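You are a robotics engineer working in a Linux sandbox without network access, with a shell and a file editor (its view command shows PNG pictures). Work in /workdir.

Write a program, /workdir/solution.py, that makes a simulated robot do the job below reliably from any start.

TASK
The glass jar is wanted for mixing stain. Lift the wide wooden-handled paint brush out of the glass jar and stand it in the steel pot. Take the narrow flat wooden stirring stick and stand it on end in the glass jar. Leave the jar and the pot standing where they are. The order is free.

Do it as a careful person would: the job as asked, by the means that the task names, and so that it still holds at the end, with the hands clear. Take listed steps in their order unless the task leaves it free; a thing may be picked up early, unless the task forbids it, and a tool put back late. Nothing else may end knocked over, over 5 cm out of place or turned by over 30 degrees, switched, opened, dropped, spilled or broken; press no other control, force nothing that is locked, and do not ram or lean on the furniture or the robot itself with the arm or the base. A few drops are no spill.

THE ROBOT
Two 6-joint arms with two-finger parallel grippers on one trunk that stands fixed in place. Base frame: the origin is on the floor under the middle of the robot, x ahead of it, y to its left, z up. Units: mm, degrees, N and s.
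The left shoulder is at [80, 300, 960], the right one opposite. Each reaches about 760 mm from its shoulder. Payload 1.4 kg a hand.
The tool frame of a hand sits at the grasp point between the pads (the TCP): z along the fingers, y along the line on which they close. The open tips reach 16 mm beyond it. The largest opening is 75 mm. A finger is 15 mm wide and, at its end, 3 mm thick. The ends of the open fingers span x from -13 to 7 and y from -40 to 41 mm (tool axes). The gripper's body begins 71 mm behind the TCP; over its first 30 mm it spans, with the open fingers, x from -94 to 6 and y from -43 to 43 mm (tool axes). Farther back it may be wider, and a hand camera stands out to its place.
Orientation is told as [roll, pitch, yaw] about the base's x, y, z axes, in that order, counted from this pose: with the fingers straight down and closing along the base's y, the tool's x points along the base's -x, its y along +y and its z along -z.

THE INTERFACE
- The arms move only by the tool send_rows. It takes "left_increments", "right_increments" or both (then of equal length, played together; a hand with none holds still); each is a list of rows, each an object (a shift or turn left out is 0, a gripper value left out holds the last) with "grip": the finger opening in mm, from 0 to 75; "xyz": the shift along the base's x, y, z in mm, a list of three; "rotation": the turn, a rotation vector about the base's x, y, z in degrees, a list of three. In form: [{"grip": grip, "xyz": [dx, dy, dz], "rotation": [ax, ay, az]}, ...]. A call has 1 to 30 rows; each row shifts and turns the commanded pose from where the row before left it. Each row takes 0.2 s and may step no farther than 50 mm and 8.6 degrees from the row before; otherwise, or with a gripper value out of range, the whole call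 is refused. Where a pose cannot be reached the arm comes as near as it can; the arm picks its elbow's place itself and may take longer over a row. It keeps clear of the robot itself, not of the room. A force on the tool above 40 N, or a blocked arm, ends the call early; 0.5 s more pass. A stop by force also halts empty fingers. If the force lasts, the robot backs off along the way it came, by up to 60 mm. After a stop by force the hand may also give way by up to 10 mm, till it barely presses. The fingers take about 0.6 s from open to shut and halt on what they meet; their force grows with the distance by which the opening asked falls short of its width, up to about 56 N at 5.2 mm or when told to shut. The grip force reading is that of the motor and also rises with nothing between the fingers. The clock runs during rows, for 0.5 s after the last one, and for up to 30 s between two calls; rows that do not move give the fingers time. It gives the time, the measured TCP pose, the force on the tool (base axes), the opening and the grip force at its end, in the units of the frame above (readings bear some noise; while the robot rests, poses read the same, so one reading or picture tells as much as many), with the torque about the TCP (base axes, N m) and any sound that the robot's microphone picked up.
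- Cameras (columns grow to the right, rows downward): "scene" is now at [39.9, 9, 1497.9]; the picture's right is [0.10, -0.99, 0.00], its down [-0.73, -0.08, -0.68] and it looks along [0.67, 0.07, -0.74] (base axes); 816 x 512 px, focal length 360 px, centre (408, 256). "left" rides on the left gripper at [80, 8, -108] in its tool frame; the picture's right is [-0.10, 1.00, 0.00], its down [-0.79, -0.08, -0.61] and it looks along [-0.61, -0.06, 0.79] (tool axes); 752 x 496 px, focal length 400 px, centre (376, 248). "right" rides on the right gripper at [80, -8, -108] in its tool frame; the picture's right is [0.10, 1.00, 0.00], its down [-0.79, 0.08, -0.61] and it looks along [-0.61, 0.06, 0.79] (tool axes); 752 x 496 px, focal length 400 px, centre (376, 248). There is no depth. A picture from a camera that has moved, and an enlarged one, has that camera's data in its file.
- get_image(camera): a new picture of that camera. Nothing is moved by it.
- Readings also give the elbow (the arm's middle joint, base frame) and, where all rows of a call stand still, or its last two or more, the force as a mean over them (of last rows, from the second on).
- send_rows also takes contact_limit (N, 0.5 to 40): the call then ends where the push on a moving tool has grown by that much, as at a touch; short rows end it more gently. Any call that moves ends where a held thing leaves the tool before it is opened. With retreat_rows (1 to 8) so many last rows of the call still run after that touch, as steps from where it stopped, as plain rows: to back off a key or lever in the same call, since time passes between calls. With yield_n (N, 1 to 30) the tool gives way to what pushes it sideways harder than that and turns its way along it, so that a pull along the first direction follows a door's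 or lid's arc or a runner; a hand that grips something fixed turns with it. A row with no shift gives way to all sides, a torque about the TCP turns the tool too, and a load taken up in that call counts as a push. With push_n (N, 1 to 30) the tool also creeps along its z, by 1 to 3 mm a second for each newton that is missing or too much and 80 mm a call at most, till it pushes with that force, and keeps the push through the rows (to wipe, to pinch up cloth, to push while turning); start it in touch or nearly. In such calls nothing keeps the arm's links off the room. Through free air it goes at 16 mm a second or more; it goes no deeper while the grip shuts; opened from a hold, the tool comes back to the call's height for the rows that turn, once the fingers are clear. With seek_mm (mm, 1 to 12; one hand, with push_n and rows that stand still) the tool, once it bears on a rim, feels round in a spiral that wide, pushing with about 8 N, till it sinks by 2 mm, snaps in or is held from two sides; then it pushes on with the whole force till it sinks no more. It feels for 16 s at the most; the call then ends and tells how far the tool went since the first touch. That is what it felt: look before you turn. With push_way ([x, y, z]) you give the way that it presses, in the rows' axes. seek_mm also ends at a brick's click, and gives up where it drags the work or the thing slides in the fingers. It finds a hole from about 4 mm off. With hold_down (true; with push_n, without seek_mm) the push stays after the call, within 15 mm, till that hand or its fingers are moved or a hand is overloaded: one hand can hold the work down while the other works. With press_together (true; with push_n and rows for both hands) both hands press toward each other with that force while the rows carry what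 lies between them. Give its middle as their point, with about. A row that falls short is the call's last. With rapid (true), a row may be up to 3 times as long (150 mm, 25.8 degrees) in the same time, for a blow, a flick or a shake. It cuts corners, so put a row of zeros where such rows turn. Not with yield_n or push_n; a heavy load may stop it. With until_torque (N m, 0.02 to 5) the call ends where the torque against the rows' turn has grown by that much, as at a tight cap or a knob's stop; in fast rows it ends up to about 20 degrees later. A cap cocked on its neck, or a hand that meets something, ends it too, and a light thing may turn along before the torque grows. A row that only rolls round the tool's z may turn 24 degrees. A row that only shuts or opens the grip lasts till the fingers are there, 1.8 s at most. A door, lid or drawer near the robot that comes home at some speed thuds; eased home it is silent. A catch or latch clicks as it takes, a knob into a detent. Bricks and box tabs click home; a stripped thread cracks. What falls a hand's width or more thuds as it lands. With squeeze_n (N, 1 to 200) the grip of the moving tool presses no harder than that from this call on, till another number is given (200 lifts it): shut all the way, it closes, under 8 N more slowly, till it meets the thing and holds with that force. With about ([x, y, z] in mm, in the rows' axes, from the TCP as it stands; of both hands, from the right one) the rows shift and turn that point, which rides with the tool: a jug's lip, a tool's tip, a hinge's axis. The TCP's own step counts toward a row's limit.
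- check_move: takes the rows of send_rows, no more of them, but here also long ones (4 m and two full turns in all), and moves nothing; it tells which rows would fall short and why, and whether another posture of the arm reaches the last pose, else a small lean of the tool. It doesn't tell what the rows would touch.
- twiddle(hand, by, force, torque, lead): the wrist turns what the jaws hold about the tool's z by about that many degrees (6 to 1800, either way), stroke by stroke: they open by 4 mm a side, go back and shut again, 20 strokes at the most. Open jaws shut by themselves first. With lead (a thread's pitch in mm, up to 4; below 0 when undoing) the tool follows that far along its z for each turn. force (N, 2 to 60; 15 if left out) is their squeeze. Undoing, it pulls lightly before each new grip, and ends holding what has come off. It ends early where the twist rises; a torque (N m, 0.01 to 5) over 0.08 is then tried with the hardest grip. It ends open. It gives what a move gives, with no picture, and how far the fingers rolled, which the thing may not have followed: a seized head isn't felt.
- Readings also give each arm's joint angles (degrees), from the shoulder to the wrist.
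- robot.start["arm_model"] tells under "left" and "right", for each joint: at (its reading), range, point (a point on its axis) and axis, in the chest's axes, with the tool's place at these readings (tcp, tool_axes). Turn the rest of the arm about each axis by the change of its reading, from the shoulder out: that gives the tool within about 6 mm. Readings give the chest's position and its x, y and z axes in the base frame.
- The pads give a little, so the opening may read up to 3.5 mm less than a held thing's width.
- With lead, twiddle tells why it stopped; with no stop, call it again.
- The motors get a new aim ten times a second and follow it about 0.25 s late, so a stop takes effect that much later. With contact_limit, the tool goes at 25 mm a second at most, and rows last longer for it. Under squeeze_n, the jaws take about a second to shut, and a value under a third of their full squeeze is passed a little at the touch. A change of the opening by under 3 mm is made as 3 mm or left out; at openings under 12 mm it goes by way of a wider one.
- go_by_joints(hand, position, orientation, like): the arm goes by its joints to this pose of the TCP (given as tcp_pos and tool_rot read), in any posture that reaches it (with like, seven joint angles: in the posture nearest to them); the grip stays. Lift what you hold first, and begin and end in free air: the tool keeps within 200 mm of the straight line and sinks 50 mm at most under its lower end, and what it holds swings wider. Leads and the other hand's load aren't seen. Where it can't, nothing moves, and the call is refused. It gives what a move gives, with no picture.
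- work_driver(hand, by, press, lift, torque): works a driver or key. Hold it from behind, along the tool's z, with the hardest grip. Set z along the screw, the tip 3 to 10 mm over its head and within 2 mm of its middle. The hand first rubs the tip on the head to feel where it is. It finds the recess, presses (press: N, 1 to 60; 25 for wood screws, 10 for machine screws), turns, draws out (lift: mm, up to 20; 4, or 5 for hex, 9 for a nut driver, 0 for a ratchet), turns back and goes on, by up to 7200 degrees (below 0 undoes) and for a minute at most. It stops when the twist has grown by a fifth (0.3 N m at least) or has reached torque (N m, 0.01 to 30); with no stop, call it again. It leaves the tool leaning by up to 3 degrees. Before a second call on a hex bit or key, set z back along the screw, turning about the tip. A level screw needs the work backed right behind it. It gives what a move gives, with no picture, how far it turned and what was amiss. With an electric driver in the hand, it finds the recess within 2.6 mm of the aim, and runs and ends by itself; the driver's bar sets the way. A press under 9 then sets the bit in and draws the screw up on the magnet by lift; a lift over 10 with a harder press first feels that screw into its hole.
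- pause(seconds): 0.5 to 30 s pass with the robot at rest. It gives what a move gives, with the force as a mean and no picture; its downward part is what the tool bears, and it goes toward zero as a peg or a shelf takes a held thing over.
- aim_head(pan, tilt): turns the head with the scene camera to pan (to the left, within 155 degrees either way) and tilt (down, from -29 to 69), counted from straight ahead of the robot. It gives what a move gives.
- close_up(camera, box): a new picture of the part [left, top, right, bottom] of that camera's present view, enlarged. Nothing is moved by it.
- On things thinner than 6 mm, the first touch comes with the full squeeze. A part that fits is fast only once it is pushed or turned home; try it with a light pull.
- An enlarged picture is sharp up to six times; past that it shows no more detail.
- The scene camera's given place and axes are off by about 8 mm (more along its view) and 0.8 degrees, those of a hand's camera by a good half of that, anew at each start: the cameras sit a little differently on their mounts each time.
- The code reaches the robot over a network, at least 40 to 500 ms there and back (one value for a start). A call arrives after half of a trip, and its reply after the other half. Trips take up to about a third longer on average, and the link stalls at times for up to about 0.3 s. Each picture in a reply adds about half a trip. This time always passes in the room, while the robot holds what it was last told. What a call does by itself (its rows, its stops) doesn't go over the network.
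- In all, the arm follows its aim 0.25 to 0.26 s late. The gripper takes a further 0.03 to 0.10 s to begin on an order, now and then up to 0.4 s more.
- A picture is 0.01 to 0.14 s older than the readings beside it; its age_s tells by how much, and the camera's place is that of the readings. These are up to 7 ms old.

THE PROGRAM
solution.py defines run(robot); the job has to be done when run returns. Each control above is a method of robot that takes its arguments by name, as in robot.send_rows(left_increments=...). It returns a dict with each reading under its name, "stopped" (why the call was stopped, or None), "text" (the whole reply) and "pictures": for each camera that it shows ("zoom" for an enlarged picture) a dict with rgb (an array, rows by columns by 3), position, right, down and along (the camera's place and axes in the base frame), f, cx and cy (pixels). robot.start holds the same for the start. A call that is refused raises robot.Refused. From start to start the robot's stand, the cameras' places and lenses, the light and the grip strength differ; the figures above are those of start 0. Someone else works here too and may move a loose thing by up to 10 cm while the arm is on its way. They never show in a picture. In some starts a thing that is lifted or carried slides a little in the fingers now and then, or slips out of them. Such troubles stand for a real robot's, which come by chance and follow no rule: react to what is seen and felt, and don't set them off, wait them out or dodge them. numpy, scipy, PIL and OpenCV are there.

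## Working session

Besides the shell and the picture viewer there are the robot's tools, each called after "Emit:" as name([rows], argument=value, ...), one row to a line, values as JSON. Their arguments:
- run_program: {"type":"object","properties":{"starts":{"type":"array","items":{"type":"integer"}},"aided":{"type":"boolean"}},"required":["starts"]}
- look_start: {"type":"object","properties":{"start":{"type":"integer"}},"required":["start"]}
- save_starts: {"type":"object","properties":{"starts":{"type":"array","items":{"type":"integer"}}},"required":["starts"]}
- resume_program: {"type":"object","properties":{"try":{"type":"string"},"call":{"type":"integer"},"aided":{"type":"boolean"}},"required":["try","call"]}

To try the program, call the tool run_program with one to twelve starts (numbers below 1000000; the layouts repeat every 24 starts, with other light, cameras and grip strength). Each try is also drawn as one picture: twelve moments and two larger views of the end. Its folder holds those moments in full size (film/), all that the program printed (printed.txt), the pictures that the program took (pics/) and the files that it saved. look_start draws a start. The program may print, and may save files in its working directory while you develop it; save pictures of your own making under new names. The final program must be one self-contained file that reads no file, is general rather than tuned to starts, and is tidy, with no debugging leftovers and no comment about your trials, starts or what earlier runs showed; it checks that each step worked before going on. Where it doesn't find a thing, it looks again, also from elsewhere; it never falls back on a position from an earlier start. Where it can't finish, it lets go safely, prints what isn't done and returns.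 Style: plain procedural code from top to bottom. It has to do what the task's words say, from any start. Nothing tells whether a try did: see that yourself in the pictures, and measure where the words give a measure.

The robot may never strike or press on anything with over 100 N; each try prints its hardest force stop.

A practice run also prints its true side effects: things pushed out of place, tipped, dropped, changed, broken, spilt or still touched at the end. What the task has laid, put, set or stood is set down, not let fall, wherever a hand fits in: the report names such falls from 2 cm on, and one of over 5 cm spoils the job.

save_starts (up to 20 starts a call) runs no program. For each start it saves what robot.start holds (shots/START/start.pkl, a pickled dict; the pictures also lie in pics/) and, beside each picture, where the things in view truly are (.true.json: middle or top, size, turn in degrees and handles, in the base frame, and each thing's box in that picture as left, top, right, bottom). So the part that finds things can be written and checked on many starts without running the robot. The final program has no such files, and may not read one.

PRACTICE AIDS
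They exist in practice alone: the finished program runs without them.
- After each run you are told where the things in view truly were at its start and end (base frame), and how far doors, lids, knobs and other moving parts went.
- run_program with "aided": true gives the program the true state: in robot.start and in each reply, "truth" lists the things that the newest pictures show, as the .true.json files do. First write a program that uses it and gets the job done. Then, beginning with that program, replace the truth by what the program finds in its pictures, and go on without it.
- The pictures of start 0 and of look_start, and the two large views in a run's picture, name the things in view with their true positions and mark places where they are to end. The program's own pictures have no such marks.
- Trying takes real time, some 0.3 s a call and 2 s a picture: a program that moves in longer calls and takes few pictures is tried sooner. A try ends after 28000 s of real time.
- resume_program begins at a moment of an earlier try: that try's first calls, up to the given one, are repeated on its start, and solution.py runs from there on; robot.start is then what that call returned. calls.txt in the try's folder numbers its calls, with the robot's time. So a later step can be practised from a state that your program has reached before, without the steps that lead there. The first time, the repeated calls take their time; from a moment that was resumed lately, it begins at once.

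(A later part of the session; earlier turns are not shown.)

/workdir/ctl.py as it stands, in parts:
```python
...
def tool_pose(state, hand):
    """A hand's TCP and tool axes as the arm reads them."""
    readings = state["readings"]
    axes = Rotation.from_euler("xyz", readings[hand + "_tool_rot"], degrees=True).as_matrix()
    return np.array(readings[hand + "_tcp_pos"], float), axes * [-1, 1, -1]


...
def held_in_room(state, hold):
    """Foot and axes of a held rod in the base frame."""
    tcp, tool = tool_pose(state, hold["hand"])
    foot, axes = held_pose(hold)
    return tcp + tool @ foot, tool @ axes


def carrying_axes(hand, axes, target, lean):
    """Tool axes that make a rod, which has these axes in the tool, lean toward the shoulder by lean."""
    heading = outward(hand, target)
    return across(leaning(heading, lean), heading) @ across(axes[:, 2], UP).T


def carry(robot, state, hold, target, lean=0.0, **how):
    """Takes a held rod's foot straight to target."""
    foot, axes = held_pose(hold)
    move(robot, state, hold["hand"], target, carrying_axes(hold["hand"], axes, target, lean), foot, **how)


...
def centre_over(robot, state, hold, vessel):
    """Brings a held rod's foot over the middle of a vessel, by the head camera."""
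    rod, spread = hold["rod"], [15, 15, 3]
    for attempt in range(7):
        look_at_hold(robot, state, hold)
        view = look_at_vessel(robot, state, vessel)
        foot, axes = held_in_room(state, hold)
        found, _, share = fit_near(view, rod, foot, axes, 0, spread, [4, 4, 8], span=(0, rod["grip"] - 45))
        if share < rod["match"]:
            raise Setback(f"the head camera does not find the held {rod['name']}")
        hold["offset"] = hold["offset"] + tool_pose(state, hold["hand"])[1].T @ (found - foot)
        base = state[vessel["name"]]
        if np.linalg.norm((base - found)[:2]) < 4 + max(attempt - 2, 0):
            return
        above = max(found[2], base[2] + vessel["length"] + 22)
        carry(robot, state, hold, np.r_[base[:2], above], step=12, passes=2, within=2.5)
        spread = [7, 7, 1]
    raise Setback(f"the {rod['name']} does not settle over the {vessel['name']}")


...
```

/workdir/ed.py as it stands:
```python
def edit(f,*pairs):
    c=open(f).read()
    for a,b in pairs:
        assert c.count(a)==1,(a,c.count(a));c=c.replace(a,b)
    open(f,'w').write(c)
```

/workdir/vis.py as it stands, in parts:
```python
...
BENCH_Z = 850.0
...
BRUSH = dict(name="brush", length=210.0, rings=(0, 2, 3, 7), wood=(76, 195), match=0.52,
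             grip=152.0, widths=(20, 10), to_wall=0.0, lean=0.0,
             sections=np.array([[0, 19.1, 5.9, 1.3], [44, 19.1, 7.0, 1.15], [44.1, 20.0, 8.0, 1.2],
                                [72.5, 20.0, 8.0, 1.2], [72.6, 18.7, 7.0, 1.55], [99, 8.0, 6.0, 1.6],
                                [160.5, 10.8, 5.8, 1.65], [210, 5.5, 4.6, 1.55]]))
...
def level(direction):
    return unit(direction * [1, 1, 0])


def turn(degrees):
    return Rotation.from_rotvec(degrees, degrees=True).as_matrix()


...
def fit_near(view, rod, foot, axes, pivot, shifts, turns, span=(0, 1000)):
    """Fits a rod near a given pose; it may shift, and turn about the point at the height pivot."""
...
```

```bash
cd /workdir && cat vis.py && cat build.sh && cat wrap.py && cat t9.py
```

```text
"""Stands the paint brush in the steel pot and the stirring stick in the glass jar.

One hand lifts the stick out of the pot and waits aside with it. The other takes the brush from the jar
to the pot, and then the stick goes into the jar. Brush and stick are both called rods here.
Things are found by matching their outlines to the pictures. The arms' readings are only roughly true,
so each hand is guided onto its rod by its own camera, and over a vessel by the head camera.
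Lengths are in mm and angles in degrees. A thing's pose is its foot and its axes (width, thickness, length).
"""
import itertools

import cv2
import numpy as np
from scipy.spatial.transform import Rotation

UP = np.array([0.0, 0.0, 1.0])
AHEAD = np.array([1.0, 0.0, 0.0])
SIDE = {"left": 1, "right": -1}
SHOULDER = {hand: np.array([60.0, 300 * side, 960]) for hand, side in SIDE.items()}
HOME = {hand: np.array([400.0, 300 * side, 1080]) for hand, side in SIDE.items()}
WRIST = 190.0  # distance from the TCP back to the wrist
EASY_REACH = 532.0  # with the wrist further from the shoulder than this, the arm is nearly straight
HEAD_AIMS = ((0, 43), (10, 46), (-10, 46), (5, 39), (-5, 50))  # pan, tilt

BENCH_Z = 850.0
FLOOR = 4.0  # thickness of a vessel's floor
CARRY_Z = BENCH_Z + 160  # height of a carried rod's foot, above both rims
LIFT_LEAN = 14.0  # a rod is lifted leaning toward the shoulder, which keeps the wrist in reach
APPROACH = 75.0  # distance from a rod at which the hand's camera takes over
DEPTH = 7.0  # how far the TCP goes past a rod's axis
SAG = 12.0  # how far a hand sinks when it opens, unless its aim is raised first
EMPTY = 0.6  # fingers that shut further than this hold nothing
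STRAY = 125.0  # how far from its last place a vessel is sought
ATTEMPTS = 8

# Shares of an outline that a picture must bear out.
FINGER_MATCH, VESSEL_MATCH, APPROACH_MATCH, HOLD_MATCH, SURE_MATCH = 0.7, 0.56, 0.5, 0.6, 0.75

# The shapes of things, with heights counted from the foot.
#   sections: height, half width, half thickness and roundness (1 square, 2 round)
#   rings: the sections that show as a line round the thing, each drawn in RING_PIECES pieces
#   wood: the heights between which it is wooden
#   match: the share of a rod's outline that must show when it is sought
#   grip, widths: where a rod is held, and the fingers' opening across its width and across its faces
#   to_wall, lean: how far off a vessel's middle a rod is set down, and how much it then leans to the rim
RING_PIECES = 24
BRUSH = dict(name="brush", length=210.0, rings=(0, 2, 3, 7), wood=(76, 195), match=0.52,
             grip=152.0, widths=(20, 10), to_wall=0.0, lean=0.0,
             sections=np.array([[0, 19.1, 5.9, 1.3], [44, 19.1, 7.0, 1.15], [44.1, 20.0, 8.0, 1.2],
                                [72.5, 20.0, 8.0, 1.2], [72.6, 18.7, 7.0, 1.55], [99, 8.0, 6.0, 1.6],
                                [160.5, 10.8, 5.8, 1.65], [210, 5.5, 4.6, 1.55]]))
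STICK = dict(name="stick", length=250.0, rings=(0, 1), wood=(-1, 251), match=0.38,
             grip=195.0, widths=(22, 2), to_wall=16.0, lean=6.0,
             sections=np.array([[0, 12.0, 2.0, 1.02], [250, 12.0, 2.0, 1.02]]))
JAR = dict(name="jar", length=110.0, rings=(0, 1), wood=(0, 0),
           sections=np.array([[0, 33.5, 33.5, 2], [110, 35.3, 35.3, 2]]))
POT = dict(name="pot", length=130.0, rings=(0, 1), wood=(0, 0),
           sections=np.array([[0, 32.9, 32.9, 2], [130, 33.6, 33.6, 2]]))

# Corners of one finger in tool axes, with its pad at y = 0, and the edges between them (from, to, pieces).
FINGER = np.array([[5, 0, 15.5], [-8, 0, 13.7], [-45.8, 0, -41.8], [11.8, 0, -60.1],
                   [7.3, 1.6, 12.9], [7.7, 6.2, -14.3], [8.1, 21.5, -52]])
FINGER_EDGES = ((0, 1, 4), (1, 2, 8), (0, 3, 8), (0, 4, 3), (4, 5, 8), (5, 6, 8))

# Balls (middle in tool axes, radius) that enclose the open fingers, the gripper's body and its camera.
HAND_BALLS = np.array([[-3, 40, 0, 16], [-3, -40, 0, 16], [-17, 42, -45, 28], [-17, -42, -45, 28],
                       [-44, 0, -110, 62], [-44, 0, -190, 62], [40, 0, -108, 20], [80, 0, -108, 28]])


class Setback(Exception):
    """A step did not work out."""


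# ---------------------------------------------------------------- geometry

def unit(vector):
    return vector / (np.linalg.norm(vector, axis=-1, keepdims=True) + 1e-12)


def level(direction):
    return unit(direction * [1, 1, 0])


def turn(degrees):
    return Rotation.from_rotvec(degrees, degrees=True).as_matrix()


def rotation_between(start, end):
    return Rotation.from_matrix(end @ start.T).as_rotvec(degrees=True)


def outward(hand, point):
    """The level direction from a hand's shoulder to a point."""
    return level(point - SHOULDER[hand])


def across(axis, heading):
    """Tool axes for holding a rod with this axis, the fingers pointing as near to heading as they can."""
    along = unit(heading - axis * (heading @ axis))
    return np.stack([-axis, np.cross(axis, along), along], -1)


def leaning(heading, degrees):
    """The upright direction, leaned back from heading."""
    return np.cos(np.radians(degrees)) * UP - np.sin(np.radians(degrees)) * heading


# ---------------------------------------------------------------- matching outlines to pictures

def make_view(picture):
    """Adds to a picture the colour and edge maps that outlines are matched against."""
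    view = dict(picture)
    view["axes"] = np.array([picture["right"], picture["down"], picture["along"]], float)
    rgb = cv2.GaussianBlur(picture["rgb"].astype(np.float32), (0, 0), 0.9)
    red, green, blue = np.moveaxis(np.log(rgb + 10), -1, 0)
    colour = np.dstack([(red + green + blue) / 3, red - blue, green - (red + blue) / 2])
    weighted = colour * np.float32([0.8, 1.5, 1.5])
    gx = cv2.Sobel(weighted, cv2.CV_32F, 1, 0, scale=1 / 8)
    gy = cv2.Sobel(weighted, cv2.CV_32F, 0, 1, scale=1 / 8)
    view["edges"] = np.dstack([(gx * gx).sum(-1), (gx * gy).sum(-1), (gy * gy).sum(-1)])
    warm, green = colour[..., 1], colour[..., 2] - 0.14 * colour[..., 1]
    warm, green = warm - min(np.percentile(warm, 10), 0.15), green - np.median(green[warm <= np.median(warm)])
    view["wood"] = np.clip((warm - 0.25) / 0.22, 0, 1) * np.clip(2 - np.abs(green) / 0.08, 0, 1)
    return view


def project(view, points):
    """The pixels at which a view shows these points."""
    local = (points - view["position"]) @ view["axes"].T
    return local[..., :2] / np.maximum(local[..., 2:], 5) * view["f"] + [view["cx"], view["cy"]]


def sample(image, pixels):
    """An image's values at these pixels, 0 outside it."""
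    grid = (pixels.reshape(len(pixels), -1, 2) - 0.5).astype(np.float32)
    values = cv2.remap(image, grid, None, cv2.INTER_LINEAR, borderValue=0)
    return values.reshape(pixels.shape[:-1] + image.shape[2:])


def edge_strength(edges, normal):
    """How much more the colour changes across a line than along it."""
    xx, xy, yy = np.moveaxis(edges, -1, 0)
    across = xx * normal[..., 0] ** 2 + 2 * xy * normal[..., 0] * normal[..., 1] + yy * normal[..., 1] ** 2
    return np.maximum(np.sqrt(np.abs(across)) - 1.5 * np.sqrt(np.abs(xx + yy - across)), 0)


def outline(shape, eye, foot, axes, span=(0, 1000)):
    """Short pieces of a thing's outline as seen from eye, for many poses at once.

    Gives their ends (poses, pieces, 2, xyz), with the thing on their left, how much each
    counts and whether it borders on wood (both poses, pieces).
    """
    table, (wood_from, wood_to) = shape["sections"], shape["wood"]
    eye = np.einsum("nij,ni->nj", axes, eye - foot)
    low, high = max(span[0], 0), min(span[1], shape["length"])
    heights = np.linspace(low + 2, high - 2, 25)[:, None] + [-0.5, 0.5]
    a, b, q = (np.interp(heights, table[:, 0], table[:, k]) for k in (1, 2, 3))
    side = unit(np.stack([-eye[:, 1], eye[:, 0]], -1))[:, None, None]
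    u, v = np.abs(a * side[..., 0]) + 1e-6, np.abs(b * side[..., 1]) + 1e-6
    reach = (u ** q + v ** q) ** (1 / q)
    right = np.stack([a * np.sign(side[..., 0]) * (u / reach) ** (q - 1),
                      b * np.sign(side[..., 1]) * (v / reach) ** (q - 1), heights + 0 * u], -1)
    pieces = [right, right[:, :, ::-1] * [-1, -1, 1]]
    weights = [np.tile(1.0 * (np.abs(a[:, 1] - a[:, 0]) < 0.5), (len(eye), 2))]
    wooden = [np.tile((heights[:, 0] > wood_from) & (heights[:, 0] < wood_to), (len(eye), 2))]

    for z, a, b, q in table[list(shape["rings"])]:
        if not low <= z <= high:
            continue
        angles = np.radians((np.arange(RING_PIECES)[:, None] + 0.5) * 360 / RING_PIECES + [-1, 1])
        ring = np.stack([np.cos(angles), np.sin(angles)], -1)
        power = q / (q - 1)
        ring = ring / (np.abs(ring) ** power).sum(-1, keepdims=True) ** (1 / power) * [a, b]
        step = ring[:, 1] - ring[:, 0]
        facing = np.einsum("npk,pk->np", eye[:, None, :2] - ring[:, 0], step[:, ::-1] * [1, -1]) > 0
        above = (eye[:, 2] > z)[:, None]
        end_seen = np.where(above, z == shape["length"], z == 0)
        weights.append((facing | end_seen) * np.minimum(2 * np.linalg.norm(step, axis=-1), 1))
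        wooden.append(facing & (wood_from < z < wood_to))
        ring = np.concatenate([ring, np.full((RING_PIECES, 2, 1), z)], -1)
        pieces.append(np.broadcast_to(ring if z == 0 else ring[:, ::-1], (len(eye), RING_PIECES, 2, 3)))

    pieces = np.concatenate(pieces, 1)
    world = (pieces.reshape(len(eye), -1, 3) @ axes.transpose(0, 2, 1) + foot[:, None]).reshape(pieces.shape)
    return world, np.concatenate(weights, 1), np.concatenate(wooden, 1)


def finger_outline(width):
    """Pieces of both fingers' outlines in tool axes."""
    pieces = []
    for start, end, count in FINGER_EDGES:
        shares = (np.arange(count)[:, None, None] + [[0.45], [0.55]]) / count
        pieces.append(FINGER[start] + shares * (FINGER[end] - FINGER[start]) + [0, width / 2, 0])
    pieces = np.concatenate(pieces)
    return np.concatenate([pieces, pieces * [1, -1, 1]])


def in_picture(view, pieces):
    """Pixel places and outward normals of outline pieces."""
    ends = project(view, pieces)
    along = unit(ends[..., 1, :] - ends[..., 0, :])
    return ends.mean(-2), along[..., ::-1] * [-1, 1]


def support(view, places, normals, wooden, offsets):
    """How well the picture bears out an edge at these pixel offsets along each normal (0 to 1)."""
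    normals = normals[..., None, :]
    pixels = places[..., None, :] + offsets[:, None] * normals
    strength = edge_strength(sample(view["edges"], pixels), normals)
    found = strength ** 2 / (strength ** 2 + 0.018 ** 2)
    if wooden.any():
        inside = sample(view["wood"], pixels - 2.5 * normals)
        found = found * np.where(wooden[..., None], 0.1 + 0.9 * inside, 1)
    return found, strength


def fit(view, model, spread, tries=3000, keep=12):
    """Finds the parameters, each near 0 by about its spread, at which a model's outline meets the picture's edges.

    model(parameters) gives outline pieces, their weights and which of them border on wood.
    A random search picks candidates, which are then drawn onto ever nearer edges by least squares.
    Gives the parameters and the share of the outline that the picture bears out.
    """
    spread = np.asarray(spread, float)
    height, width = view["wood"].shape

    def trace(x):
        pieces, weights, wooden = model(x * spread)
        places, normals = in_picture(view, pieces)
        seen = ((places > 3) & (places < [width - 3, height - 3])).all(-1)
        return places, normals, weights * seen, wooden

    def rate(x, offsets):
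        places, normals, weights, wooden = trace(x)
        found = support(view, places, normals, wooden, offsets)[0].max(-1)
        share = (found * weights).sum(1) / np.maximum(weights.sum(1), 15)
        return share - 0.008 * (x ** 2).sum(1), share

    random = np.random.default_rng(0)
    x = random.normal(size=(tries, len(spread)))
    x[0] = 0
    for scatter in (0.25, 0.1, 0):
        best = x[np.argsort(-rate(x, np.arange(-4.0, 5, 2))[0])[:5 * keep]]
        x = np.vstack([best, np.repeat(best, 12, 0) + scatter * random.normal(size=(12 * len(best), len(spread)))])

    x, count = best[::3][:keep], len(spread)
    for window in (6, 5, 4, 3, 3, 2, 2, 1.5, 1.5, 1.2, 1.2):
        places, normals, weights, wooden = trace(x)
        moved = trace((x[:, None] + 1e-3 * np.eye(count)).reshape(-1, count))[0].reshape(len(x), count, -1, 2)
        slope = ((moved - places[:, None]) * normals[:, None]).sum(-1).transpose(0, 2, 1) / 1e-3
        offsets = np.arange(-2.5, 2.51, 0.25) * window
        found, strength = support(view, places, normals, wooden, offsets)
        near = np.exp(-0.5 * (offsets / window) ** 2)
        pull = found * (strength / (strength.max(-1, keepdims=True) + 1e-9)) ** 2 * near
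        miss = (pull * offsets).sum(-1) / (pull.sum(-1) + 1e-6)
        weights = weights * pull.max(-1) / window ** 2
        normal = np.einsum("np,npi,npj->nij", weights, slope, slope) + np.eye(count)
        x = x + np.linalg.solve(normal, (np.einsum("np,npi,np->ni", weights, slope, miss) - x)[..., None])[..., 0]
    merit, share = rate(x, np.array([-0.7, 0.7]))
    return x[merit.argmax()] * spread, share[merit.argmax()]


def fit_thing(view, shape, place, spread, span=(0, 1000), tries=3000):
    """Fits a thing whose foot and axes are place(parameters). Gives foot, axes and the match."""
    x, share = fit(view, lambda x: outline(shape, view["position"], *place(x), span), spread, tries)
    foot, axes = place(x[None])
    return foot[0], axes[0], share


def fit_fingers(view, width):
    """The shift of a hand camera, in tool axes, that puts the fingers where the picture shows them."""
    pieces = finger_outline(width)

    def model(x):
        ones = np.ones((len(x), len(pieces)))
        return pieces - x[:, None, None], ones, ones < 0

    return fit(view, model, [6, 6, 7])


def fit_near(view, rod, foot, axes, pivot, shifts, turns, span=(0, 1000)):
    """Fits a rod near a given pose; it may shift, and turn about the point at the height pivot."""
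    def place(x):
        turned = turn(x[:, 3:]) @ axes
        return foot + x[:, :3] + pivot * (axes[:, 2] - turned[:, :, 2]), turned

    return fit_thing(view, rod, place, [*shifts, *turns], span, tries=6000)


def grip_height(pose):
    """How far above its foot the fingers meet a rod with this pose in tool axes."""
    foot, axes = pose
    return foot[0] / -axes[0, 2]


def by_width(axes):
    """Whether the fingers close across the width of a rod that has these axes in the tool."""
    return abs(axes[1, 0]) > 0.7


def fit_held(view, rod, foot, axes):
    """Fits a rod in the fingers, in tool axes.

    The stick looks alike all along, so its top tells how far it slid. Edge-on, that is too small to make out.
    """
    height = grip_height((foot, axes))
    if rod is BRUSH:
        return fit_near(view, rod, foot, axes, height, [12, 1.5, 6], [8, 4, 2], (height - 100, 1000))
    foot, axes, share = fit_near(view, rod, foot, axes, height, [0.1, 1.5, 3], [5, 2, 2], (height - 100, height - 10))
    if not by_width(axes):
        return foot, axes, share
    slides = np.arange(-10, max(rod["length"] - height, 5), 0.25)
    feet = foot - slides[:, None] * axes[:, 2]
    whole = outline(rod, view["position"], feet, np.tile(axes, (len(feet), 1, 1)))
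    end, weights, wooden = (part[:, -RING_PIECES:] for part in whole)
    found = support(view, *in_picture(view, end), wooden & False, np.zeros(1))[0][..., 0]
    merit = (found * weights).sum(1) / weights.sum(1) - 0.004 * np.abs(slides)
    return feet[merit.argmax()], axes, share * (merit.max() > 0.3)


def fit_vessel(view, vessel, near, spread, taken=None):
    """Fits an upright vessel near a place, but not at a place that is taken. Gives its foot and the match."""
    def model(x):
        feet = near + x
        pieces, weights, wooden = outline(vessel, view["position"], feet, np.tile(np.eye(3), (len(x), 1, 1)))
        if taken is not None:
            weights = weights * (np.linalg.norm((feet - taken)[:, :2], axis=1) > 55)[:, None]
        return pieces, weights, wooden

    shift, share = fit(view, model, spread, tries=int(600 + 0.8 * spread[0] * spread[1]))
    return near + shift, share


def fit_standing(view, rod, vessel, base):
    """Fits a rod that stands or leans, in any direction, in the vessel at base."""
    def place(x):
        foot = base + np.c_[x[:, :2], np.full(len(x), FLOOR)]
        axis = unit(np.c_[x[:, 2:4] - x[:, :2], np.full(len(x), vessel["length"] - FLOOR)])
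        heading = np.radians(90 + x[:, 4])
        thickness = unit(np.cross(axis, np.c_[np.cos(heading), np.sin(heading), 0 * heading]))
        return foot, np.stack([np.cross(thickness, axis), thickness, axis], -1)

    span = (0 if vessel is JAR else 120, 1000)
    return fit_thing(view, rod, place, [13, 13, 18, 18, 40], span, tries=16000)
cd /workdir; cat vis.py ctl.py > main.py
if [ "$1" = final ]; then cp main.py solution.py; else cat main.py wrap.py $2 > solution.py; fi
python3 -c "import ast;ast.parse(open('solution.py').read())"


# ======== development wrapper
import pickle, sys, time, traceback
_LOG = open('log.txt', 'w'); _DATA = []; _S = {}; _FITS = []
def _log(*a): _LOG.write(' '.join(map(str, a)) + '\n'); _LOG.flush()
def _r(x, n=0): return np.round(np.array(x, float), n).astype(int if n == 0 else float).tolist()
def _stack():
    return '>'.join(f.name for f in traceback.extract_stack() if f.name in globals() and not f.name.startswith('_') and f.name not in ('run', 'fit', 'send', 'move', 'note'))
def _truth():
    o = ''
    for n in ('stain brush', 'stir stick'):
        if n in _S: t = _S[n]; o += f" {n.split()[1]} {_r(t['centre'])} y{t['yaw']:.0f} t{t['tilt']} f{t['foot_top_z'][0]:.0f}"
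    for n in ('brush jar', 'stick pot'):
        if n in _S: o += f" {_r(_S[n]['centre'][:2])}"
    return o
class _Proxy:
    def __init__(s, robot):
        s.r = robot; s.Refused = robot.Refused; s.start = s.keep('start', {}, robot.start); s.n = 0
    def keep(s, name, kw, r):
        _S.update({k: v for k, v in r.items() if k not in ('pictures', 'truth')})
        for t in r.get('truth', []): _S[t['name']] = t
        for c, p in r.get('pictures', {}).items():
            _DATA.append(dict(cam=c, pic={k: v for k, v in p.items() if k != 'rgb'}, state=dict(_S), where=_stack()))
        if name in ('send_rows', 'go_by_joints'):
            h = 'left' if 'left_increments' in kw or kw.get('hand') == 'left' else 'right'
            _log(f"#{s.n} {_S['t']} {_stack()} {h[0]} {_r(_S[h+'_tcp_pos'])} F{_r(_S[h+'_ft_force'])} w{_S[h+'_gripper_width']} |{_truth()}",
                 'STOP ' + r['stopped'] if r['stopped'] else '', *['REACH ' + l[-70:] for l in r['text'].split('\n') if 'out of reach' in l or 'sound' in l or 'heard' in l])
        if name == 'check_move': _log('CHECK', _stack(), r['text'][:260].replace('\n', ' '))
        return {k: v for k, v in r.items() if k != 'truth'}
    def __getattr__(s, name):
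        def call(**kw):
            s.n += 1
            return s.keep(name, kw, getattr(s.r, name)(**kw))
        return call
_fit = fit
def fit(view, model, spread, *a, **k):
    t = time.process_time(); x, share = _fit(view, model, spread, *a, **k)
    _log(f"   fit{len(_FITS)} pic{len(_DATA)-1} {_stack()} {_r(x, 1)} {share:.2f} ({time.process_time()-t:.1f}s)")
    pieces, w, _ = model(x[None]); pl = in_picture(view, pieces)[0][0]
    _FITS.append(dict(pic=len(_DATA) - 1, where=_stack(), x=x, share=share, points=pl[w[0] > .05].astype(np.float32)))
    return x, share
_print = print
def print(*a): _log('PRINT', *a); _print(*a)
_centre_over = centre_over
def centre_over(robot, state, hold, vessel):
    _centre_over(robot, state, hold, vessel)
    f, a = held_in_room(state, hold)
    _log('HOVER', hold['rod']['name'], 'est foot-base', _r(f - state[vessel['name']]), 'est mid-base', _r(f + a[:, 2] * hold['rod']['length'] / 2 - state[vessel['name']]), '|', _truth())
_look_at_hold = look_at_hold
def look_at_hold(robot, state, hold):
    _look_at_hold(robot, state, hold)
    f, a = hold['seen']; hgt = f[0] / -a[0, 2]
    _log('   HOLD', hold['rod']['name'], 'grip', _r(hgt), 'at', _r(f + hgt * a[:, 2]), 'axis', _r(np.degrees(a[1:, 2])), 'roll', _r(np.degrees(np.arctan2(a[2, 0], a[1, 0]))), 'w', hold['width'], 'footz', _r(held_in_room(state, hold)[0][2]), '|', _truth())
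_lower = lower
def lower(robot, state, hold, vessel):
    h = _lower(robot, state, hold, vessel)
    _log('LOWERED', hold['rod']['name'], _r(h), '|', _truth())
    return h
_let_go = let_go
def let_go(robot, state, hand):
    _log('OPEN', hand, '|', _truth())
    _let_go(robot, state, hand)
_run = run
def run(robot):
    try: _run(_Proxy(robot))
    except Exception: _log(traceback.format_exc()); raise
    finally: pickle.dump(_DATA, open('data.pkl', 'wb')); pickle.dump(_FITS, open('fits.pkl', 'wb'))
import glob,re,pickle,numpy as np
rows=[]
for d in sorted(glob.glob('runs/01[5-9]_start*')+glob.glob('runs/02[0-7]_start*')):
    try: L=open(d+'/log.txt').read().split('\n')
    except: continue
    for l in L:
        m=re.match(r'\s+fit\d+ pic\d+ \S+centre_over>fit_near\S* (\[.*\]) ([\d.]+)',l)
        if m: x=np.array(eval(m[1]));sh=float(m[2])
        if l.startswith('HOVER'):
            n=l.split()[1];mid=np.array(eval(re.search(r'mid-base (\[.*?\])',l)[1]),float);foot=np.array(eval(re.search(r'foot-base (\[.*?\])',l)[1]),float)
            t=l.split('|')[1];m=re.search(n+r' (\[.*?\]) y\S+ t(\d+) f(\d+)',t);true=np.array(eval(m[1]),float)
            v=[np.array(eval(s)) for s in re.findall(r'\[\d+, -?\d+\]',t)];base=v[1] if n=='brush' else v[0]
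            h=105 if n=='brush' else 125
            corr=np.radians([x[4],-x[3]])*h
            tilt_c=np.degrees(np.linalg.norm(mid[:2]-foot[:2]+corr)/h);tilt_u=np.degrees(np.linalg.norm(mid[:2]-foot[:2])/h)
            rows.append((d[5:],n,*(true[:2]-base-mid[:2]),*(true[:2]-base-mid[:2]-corr),int(m[2]),tilt_u,tilt_c,int(m[3])-850-foot[2],sh))
for n in ('brush','stick'):
    R=[r for r in rows if r[1]==n];A=np.array([r[2:] for r in R])
    print(n,len(R),'mid err mean',A[:,:4].mean(0).round(1),'sd',A[:,:4].std(0).round(1),'| tilt err rms unc/corr',np.sqrt(((A[:,4]-A[:,5])**2).mean()).round(1),np.sqrt(((A[:,4]-A[:,6])**2).mean()).round(1),'| z err',A[:,7].mean().round(1),A[:,7].std().round(1))
    for r in sorted(R,key=lambda r:-r[6])[:9]: print('  ',r[0],np.round(r[2:],1).tolist())
for run in ('027_start2013','022_start45','024_start53','024_start52','024_start47','024_start50'):
    D=pickle.load(open('runs/'+run+'/data.pkl','rb'))
    print(run,[ (d['where'].split('>')[2][:6],np.round(d['state']['right_joint angles'][3:6]).astype(int).tolist()) for d in D if d['cam']=='right' and 'look_at_hold' in d['where']][:4])
print()
for n in ('brush','stick'):
    R=[r for r in rows if r[1]==n and abs(r[9])<20];A=np.array([r[2:] for r in R]);b,a=np.polyfit(A[:,7],A[:,2],1)
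    print(n,'x err = %.1f + %.2f z; resid %.1f'%(a,b,(A[:,2]-a-b*A[:,7]).std()),'pct',np.percentile(A[:,2],[0,5,25,50,75,95,100]).round(1))
    for lay in range(4):
        B=np.array([r[2:] for r in R if int(r[0].split('start')[1])%4==lay]);print('  layout',lay,len(B),'x',B[:,2].mean().round(1),B[:,2].std().round(1),'z',B[:,7].mean().round(1),B[:,7].std().round(1))
```

```bash
cd /workdir && cat ed.py && cat brief.py && cat hook_slide.py && grep -n "centre_over\|HOVER\|LOWERED\|PRINT" runs/027_start2013/log.txt | cut -c1-260 | head -50
```

```text
def edit(f,*pairs):
    c=open(f).read()
    for a,b in pairs:
        assert c.count(a)==1,(a,c.count(a));c=c.replace(a,b)
    open(f,'w').write(c)
import sys,glob,re
for d in sorted(glob.glob('runs/%s_start*'%sys.argv[1])):
    L=open(d+'/log.txt').read().split('\n')
    holds=[re.match(r'\s+HOLD (\w)\w+ grip (\d+).* w ([\d.]+)',l) for l in L]
    h=' '.join(f"{m[1]}{m[2]}/{float(m[3]):.0f}" for m in holds if m)
    opens=[]
    for l in L:
        if l.startswith('OPEN'):
            opens.append(re.findall(r't(\d+) f(\d+)',l))
    last=[l for l in L if l.startswith('#')][-1]
    print(d[5:],h,'| open',[o[i%2] for i,o in enumerate(opens)],'| end',re.findall(r't(\d+) f(\d+)',last),'checks',sum(l.startswith('CHECK') for l in L))
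    for l in L:
        if 'STOP' in l or 'REACH' in l or 'Error' in l or (l.startswith('PRINT') and 'Done:' not in l): print('    ',l[:260])

# lets a rod slide by regripping it higher while it still stands, unknown to the program
_R = np.random.default_rng(int(time.time())); _SLIDE = {'brush': _R.uniform(40, 56), 'stick': _R.uniform(25, 50)}
_lift_clear = lift_clear
def lift_clear(robot, state, hold, over):
    n = hold['rod']['name']; hand = hold['hand']
    if _SLIDE[n] > 0 and held_in_room(state, hold)[0][2] < 880:
        d = _SLIDE[n]; _SLIDE[n] = 0
        look_at_hold(robot, state, hold)
        tcp, tool = tool_pose(state, hand); axis = held_in_room(state, hold)[1][:, 2]
        set_grip(robot, state, hand, 27)
        move(robot, state, hand, tcp + d * axis, tool, step=8, passes=3, within=2)
        set_grip(robot, state, hand, 0)
        _log('SLID', n, round(d), _truth())
        carry(robot, state, hold, np.r_[over[:2], CARRY_Z], LIFT_LEAN, step=14, passes=2, within=8)
    _lift_clear(robot, state, hold, over)
57:   fit21 pic22 advance>put>centre_over>centre_over>look_at_hold>look_at_hold>fit_held>fit_near>fit_thing [0.9, -0.1, -0.7, -3.4, 0.2, 0.0] 0.87 (0.6s)
59:   fit22 pic23 advance>put>centre_over>centre_over>look_at_vessel>fit_vessel [0.1, -0.1, -0.0] 0.73 (0.1s)
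60:   fit23 pic23 advance>put>centre_over>centre_over>fit_near>fit_thing [-14.6, -5.8, -3.0, 4.4, 4.6, -1.9] 0.85 (0.8s)
61:#55 81.4 advance>put>centre_over>centre_over>carry r [552, -90, 1207] F[-6, -3, -4] w21.4 | brush [563, -92, 1120] y-65 t7 f1014 stick [498, 272, 1137] y-94 t3 f1012 [550, 80] [550, -80] 
62:#56 82.6 advance>put>centre_over>centre_over>carry r [557, -89, 1195] F[-2, -1, -1] w21.4 | brush [566, -92, 1109] y-65 t7 f1002 stick [498, 272, 1137] y-94 t3 f1012 [550, 80] [550, -80] 
63:   fit24 pic24 advance>put>centre_over>centre_over>look_at_hold>look_at_hold>fit_held>fit_near>fit_thing [0.1, 0.0, -0.3, -3.1, 0.3, 0.0] 0.86 (0.6s)
65:   fit25 pic25 advance>put>centre_over>centre_over>look_at_vessel>fit_vessel [-0.1, 0.1, -0.0] 0.74 (0.1s)
66:   fit26 pic25 advance>put>centre_over>centre_over>fit_near>fit_thing [3.9, -0.9, -0.2, 4.3, 4.3, -5.8] 0.80 (0.7s)
67:#59 85.4 advance>put>centre_over>centre_over>carry r [556, -85, 1197] F[1, -2, 1] w21.4 | brush [566, -89, 1110] y-65 t7 f1004 stick [498, 272, 1137] y-94 t3 f1012 [550, 80] [550, -80] 
68:#60 86.4 advance>put>centre_over>centre_over>carry r [556, -86, 1190] F[2, 0, 1] w21.4 | brush [564, -88, 1103] y-65 t7 f996 stick [498, 272, 1137] y-94 t3 f1012 [550, 80] [550, -80] 
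69:   fit27 pic26 advance>put>centre_over>centre_over>look_at_hold>look_at_hold>fit_held>fit_near>fit_thing [-0.6, -0.0, 0.1, -0.8, 0.3, -0.0] 0.86 (0.5s)
71:   fit28 pic27 advance>put>centre_over>centre_over>look_at_vessel>fit_vessel [0.2, -0.0, -0.0] 0.72 (0.1s)
72:   fit29 pic27 advance>put>centre_over>centre_over>fit_near>fit_thing [-1.0, 1.4, -0.3, 4.4, 4.1, -6.2] 0.85 (0.7s)
73:HOVER brush est foot-base [-2, 0, 154] est mid-base [0, 1, 259] |  brush [564, -88, 1103] y-65 t7 f996 stick [498, 272, 1137] y-94 t3 f1012 [550, 80] [550, -80]
91:LOWERED brush 7 |  brush [561, -89, 960] y-65 t8 f853 stick [498, 273, 1138] y-94 t3 f1013 [550, 80] [551, -82]
103:   fit32 pic29 advance>put>centre_over>centre_over>look_at_hold>look_at_hold>fit_held>fit_near>fit_thing [-0.0, 0.2, -0.8, -0.5, -0.2, -0.1] 0.98 (0.3s)
105:   fit33 pic30 advance>put>centre_over>centre_over>look_at_vessel>fit_vessel [-0.1, -0.3, -0.0] 0.70 (0.1s)
106:   fit34 pic30 advance>put>centre_over>centre_over>fit_near>fit_thing [3.4, 10.3, -0.2, 0.4, 0.4, -3.9] 0.96 (0.4s)
107:#91 125.7 advance>put>centre_over>centre_over>carry l [561, 71, 1208] F[0, 1, 0] w21.8 | brush [568, -88, 959] y-116 t4 f854 stick [545, 77, 1145] y-114 t0 f1019 [550, 80] [551, -82] 
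108:#92 126.7 advance>put>centre_over>centre_over>carry l [562, 70, 1207] F[0, 1, 2] w21.8 | brush [568, -88, 959] y-116 t4 f854 stick [545, 77, 1144] y-114 t0 f1019 [550, 80] [551, -82] 
109:   fit35 pic31 advance>put>centre_over>centre_over>look_at_hold>look_at_hold>fit_held>fit_near>fit_thing [-0.0, 0.0, -0.3, -0.2, -0.4, -0.1] 0.97 (0.3s)
111:   fit36 pic32 advance>put>centre_over>centre_over>look_at_vessel>fit_vessel [0.1, -0.0, -0.0] 0.69 (0.1s)
112:   fit37 pic32 advance>put>centre_over>centre_over>fit_near>fit_thing [0.9, 0.5, -0.0, 0.5, 0.7, -4.1] 0.95 (0.5s)
113:HOVER stick est foot-base [2, -2, 159] est mid-base [1, -1, 284] |  brush [568, -88, 959] y-116 t4 f854 stick [545, 77, 1144] y-114 t0 f1019 [550, 80] [551, -82]
134:LOWERED stick -7 |  brush [568, -88, 959] y-116 t4 f854 stick [513, 90, 979] y-113 t4 f854 [542, 78] [551, -82]
147:PRINT Done: the brush stands in the pot and the stick in the jar.
```

```bash
cd /workdir && python3 t9.py 2>&1 | cut -c1-220
```

```text
brush 64 mid err mean [-3.4 -1.  -5.   0.6] sd [6.6 3.9 4.9 2. ] | tilt err rms unc/corr 2.6 0.8 | z err 1.3 4.3
   017_start45 [11.0, -12.0, 1.5, -1.6, 7.0, 0.0, 7.7, -8.0, 0.8]
   019_start45 [12.0, -12.0, 2.7, -1.7, 7.0, 0.5, 8.0, -9.0, 0.9]
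   020_start45 [11.0, -12.0, 2.6, -1.4, 7.0, 0.5, 7.8, -9.0, 0.8]
   022_start45 [7.0, -10.0, -4.9, -0.1, 7.0, 0.5, 8.0, -4.0, 0.8]
   027_start2013 [14.0, -9.0, 6.5, -0.9, 7.0, 1.2, 6.5, -8.0, 0.8]
   015_start17 [-10.0, 5.0, -8.0, 0.1, 4.0, 1.2, 3.2, 3.0, 0.8]
   015_start25 [2.0, -4.0, -3.9, 0.2, 4.0, 0.0, 3.9, 2.0, 0.8]
   017_start41 [-7.0, 6.0, -6.3, 0.1, 4.0, 0.0, 3.2, 3.0, 0.7]
   017_start50 [-12.0, 4.0, -8.9, 0.5, 4.0, 0.0, 2.5, 3.0, 0.8]
stick 120 mid err mean [-0.6  1.4 -2.8 -0.1] sd [5.2 2.9 4.7 2.1] | tilt err rms unc/corr 2.1 1.4 | z err 1.5 5.5
   017_start46 [1.0, 6.0, -1.0, 0.1, 6.0, 0.6, 3.4, 7.0, 0.9]
   020_start51 [2.0, 2.0, -3.0, -0.2, 6.0, 0.5, 2.7, 8.0, 0.9]
   020_start34 [8.0, 6.0, 3.4, 3.2, 5.0, 0.9, 1.8, 1.0, 1.0]
   020_start51 [0.0, 1.0, -4.8, -0.5, 5.0, 0.5, 2.5, 8.0, 0.9]
   020_start51 [0.0, 1.0, -2.2, 0.1, 5.0, 0.6, 1.7, 9.0, 1.0]
   023_start52 [1.0, 3.0, 1.0, 2.1, 5.0, 0.0, 0.4, 33.0, 0.6]
   023_start52 [-37.0, -3.0, -38.1, -4.3, 5.0, 0.6, 1.1, 33.0, 0.8]
   015_start24 [1.0, 5.0, -2.7, -0.2, 4.0, 0.6, 3.1, 3.0, 0.9]
   017_start44 [2.0, 5.0, -2.1, 1.9, 4.0, 0.0, 2.4, 4.0, 0.9]
027_start2013 [('lift_c', [89, -48, 143]), ('lift_c', [108, -50, 89]), ('centre', [103, -20, 88]), ('centre', [99, -18, 89])]
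022_start45 [('lift_c', [88, -48, 143]), ('lift_c', [108, -48, 92]), ('lift_c', [104, -41, 91]), ('centre', [92, -7, 92])]
024_start53 [('lift_c', [84, -45, 138]), ('lift_c', [101, -48, 90]), ('centre', [102, -25, 90]), ('centre', [102, -24, 91])]
024_start52 [('lift_c', [53, -24, 121]), ('lift_c', [66, -30, 90]), ('centre', [68, -11, 90]), ('centre', [68, -8, 90])]
024_start47 [('lift_c', [71, -39, 133]), ('lift_c', [87, -43, 89]), ('centre', [87, -20, 89]), ('centre', [89, -20, 89])]
024_start50 [('lift_c', [58, -25, 112]), ('lift_c', [64, -29, 88]), ('lift_c', [66, -30, 88]), ('centre', [72, -14, 88])]

brush x err = -3.7 + -0.99 z; resid 2.4 pct [-15.2 -12.5  -7.8  -4.9  -2.5   3.3   9.5]
  layout 0 17 x -8.0 4.4 z 3.0 2.8
  layout 1 19 x -3.1 4.3 z -0.5 5.1
  layout 2 16 x -5.1 5.1 z 1.4 4.4
  layout 3 12 x -3.4 3.7 z 1.5 3.1
stick x err = -2.1 + -0.49 z; resid 2.8 pct [-10.3  -7.5  -4.7  -3.   -0.5   3.6   9.4]
  layout 0 27 x -3.8 2.9 z 0.7 2.6
  layout 1 41 x -1.7 3.7 z -0.7 3.3
  layout 2 27 x -1.6 3.4 z 0.8 3.6
  layout 3 23 x -3.7 2.1 z 4.5 3.1
```

```bash
cd /workdir && cp vis.py vis_v4.py && cp ctl.py ctl_v4.py && python3 - <<'E'
from ed import edit
edit('ctl.py',
('''    """Brings a held rod's foot over the middle of a vessel, by the head camera."""
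    rod, spread = hold["rod"], [15, 15, 3]
''','''    """Brings a held rod upright over the middle of a vessel, by the head camera."""
    rod, spread = hold["rod"], [15, 15, 3]
'''),
('''        found, _, share = fit_near(view, rod, foot, axes, 0, spread, [4, 4, 8], span=(0, rod["grip"] - 45))
''','''        foot, found, share = fit_near(view, rod, foot, axes, 0, spread, [4, 4, 8], span=(0, rod["grip"] - 45))
'''),
('''        hold["offset"] = hold["offset"] + tool_pose(state, hold["hand"])[1].T @ (found - foot)
        base = state[vessel["name"]]
        if np.linalg.norm((base - found)[:2]) < 4 + max(attempt - 2, 0):
            return
        above = max(found[2], base[2] + vessel["length"] + 22)
        carry(robot, state, hold, np.r_[base[:2], above], step=12, passes=2, within=2.5)
''','''        tcp, tool = tool_pose(state, hold["hand"])
        if rod is BRUSH:
            hold["twist"] = turn(np.degrees(np.cross(axes[:, 2], found[:, 2])) @ tool) @ hold["twist"]
        hold["offset"] = (foot - tcp) @ tool - hold["twist"] @ hold["seen"][0]
        aim = state[vessel["name"]] + BEYOND * level(foot - view["position"])
        tilt = np.degrees(np.linalg.norm(held_in_room(state, hold)[1][:2, 2]))
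        slack = 1 + 0.25 * max(attempt - 2, 0)
        if np.linalg.norm((aim - foot)[:2]) < 4 * slack and tilt < 3 * slack:
            return
        above = max(foot[2], BENCH_Z + vessel["length"] + 22)
        carry(robot, state, hold, np.r_[aim[:2], above], step=12, passes=2, within=2.5)
'''))
E
grep -n "floor" ctl.py | head -20
```

```text
195:    over_floor = held_in_room(state, hold)[0][2] - BENCH_Z - FLOOR
196:    room = max(min(rod["length"] - grip_height(hold["seen"]), over_floor), 1)
360:    Gives the foot's height over the vessel's floor.
363:    floor, rim = state[vessel["name"]] + FLOOR * UP, vessel["length"] - FLOOR
364:    height = held_in_room(state, hold)[0][2] - floor[2]
370:            place = floor + (height - step) * UP - share * rod["to_wall"] * outward(hand, floor)
374:        progress = height - (held_in_room(state, hold)[0][2] - floor[2])
386:    """Stands a held rod on a vessel's floor and lets go.
388:    A touch at another height than the floor's shows that the foot was misjudged, and by about how much.
397:        raise Setback(f"the {hold['rod']['name']} does not come to stand on the floor of the {name}")
```

```bash
cd /workdir && python3 - <<'E'
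from ed import edit
edit('ctl.py',
('''        tcp, tool = tool_pose(state, hold["hand"])
        if rod is BRUSH:
            hold["twist"] = turn(np.degrees(np.cross(axes[:, 2], found[:, 2])) @ tool) @ hold["twist"]
        hold["offset"] = (foot - tcp) @ tool - hold["twist"] @ hold["seen"][0]
        aim = state[vessel["name"]] + BEYOND * level(foot - view["position"])
        tilt = np.degrees(np.linalg.norm(held_in_room(state, hold)[1][:2, 2]))
        slack = 1 + 0.25 * max(attempt - 2, 0)
        if np.linalg.norm((aim - foot)[:2]) < 4 * slack and tilt < 3 * slack:
            return
        above = max(foot[2], BENCH_Z + vessel["length"] + 22)
        carry(robot, state, hold, np.r_[aim[:2], above], step=12, passes=2, within=2.5)
''','''        foot = foot - OVERSHOOT * level(foot - view["position"])
        tcp, tool = tool_pose(state, hold["hand"])
        hold["twist"] = turn(np.degrees(np.cross(axes[:, 2], found[:, 2])) @ tool) @ hold["twist"]
        hold["offset"] = (foot - tcp) @ tool - hold["twist"] @ hold["seen"][0]
        base, tilt = state[vessel["name"]], np.degrees(np.linalg.norm(found[:2, 2]))
        slack = 1 + 0.25 * max(attempt - 2, 0)
        if np.linalg.norm((base - foot)[:2]) < 4 * slack and tilt < 3 * slack:
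            return
        above = max(foot[2], base[2] + vessel["length"] + 22)
        carry(robot, state, hold, np.r_[base[:2], above], step=12, passes=2, within=2.5)
'''))
edit('vis.py',
('''SAG = 12.0''','''OVERSHOOT = 3.0  # how much too far off the head camera places a held rod's foot
SAG = 12.0'''),
('to_wall=16.0','to_wall=18.0'))
E
sh build.sh dev
```

```text
(no output)
```

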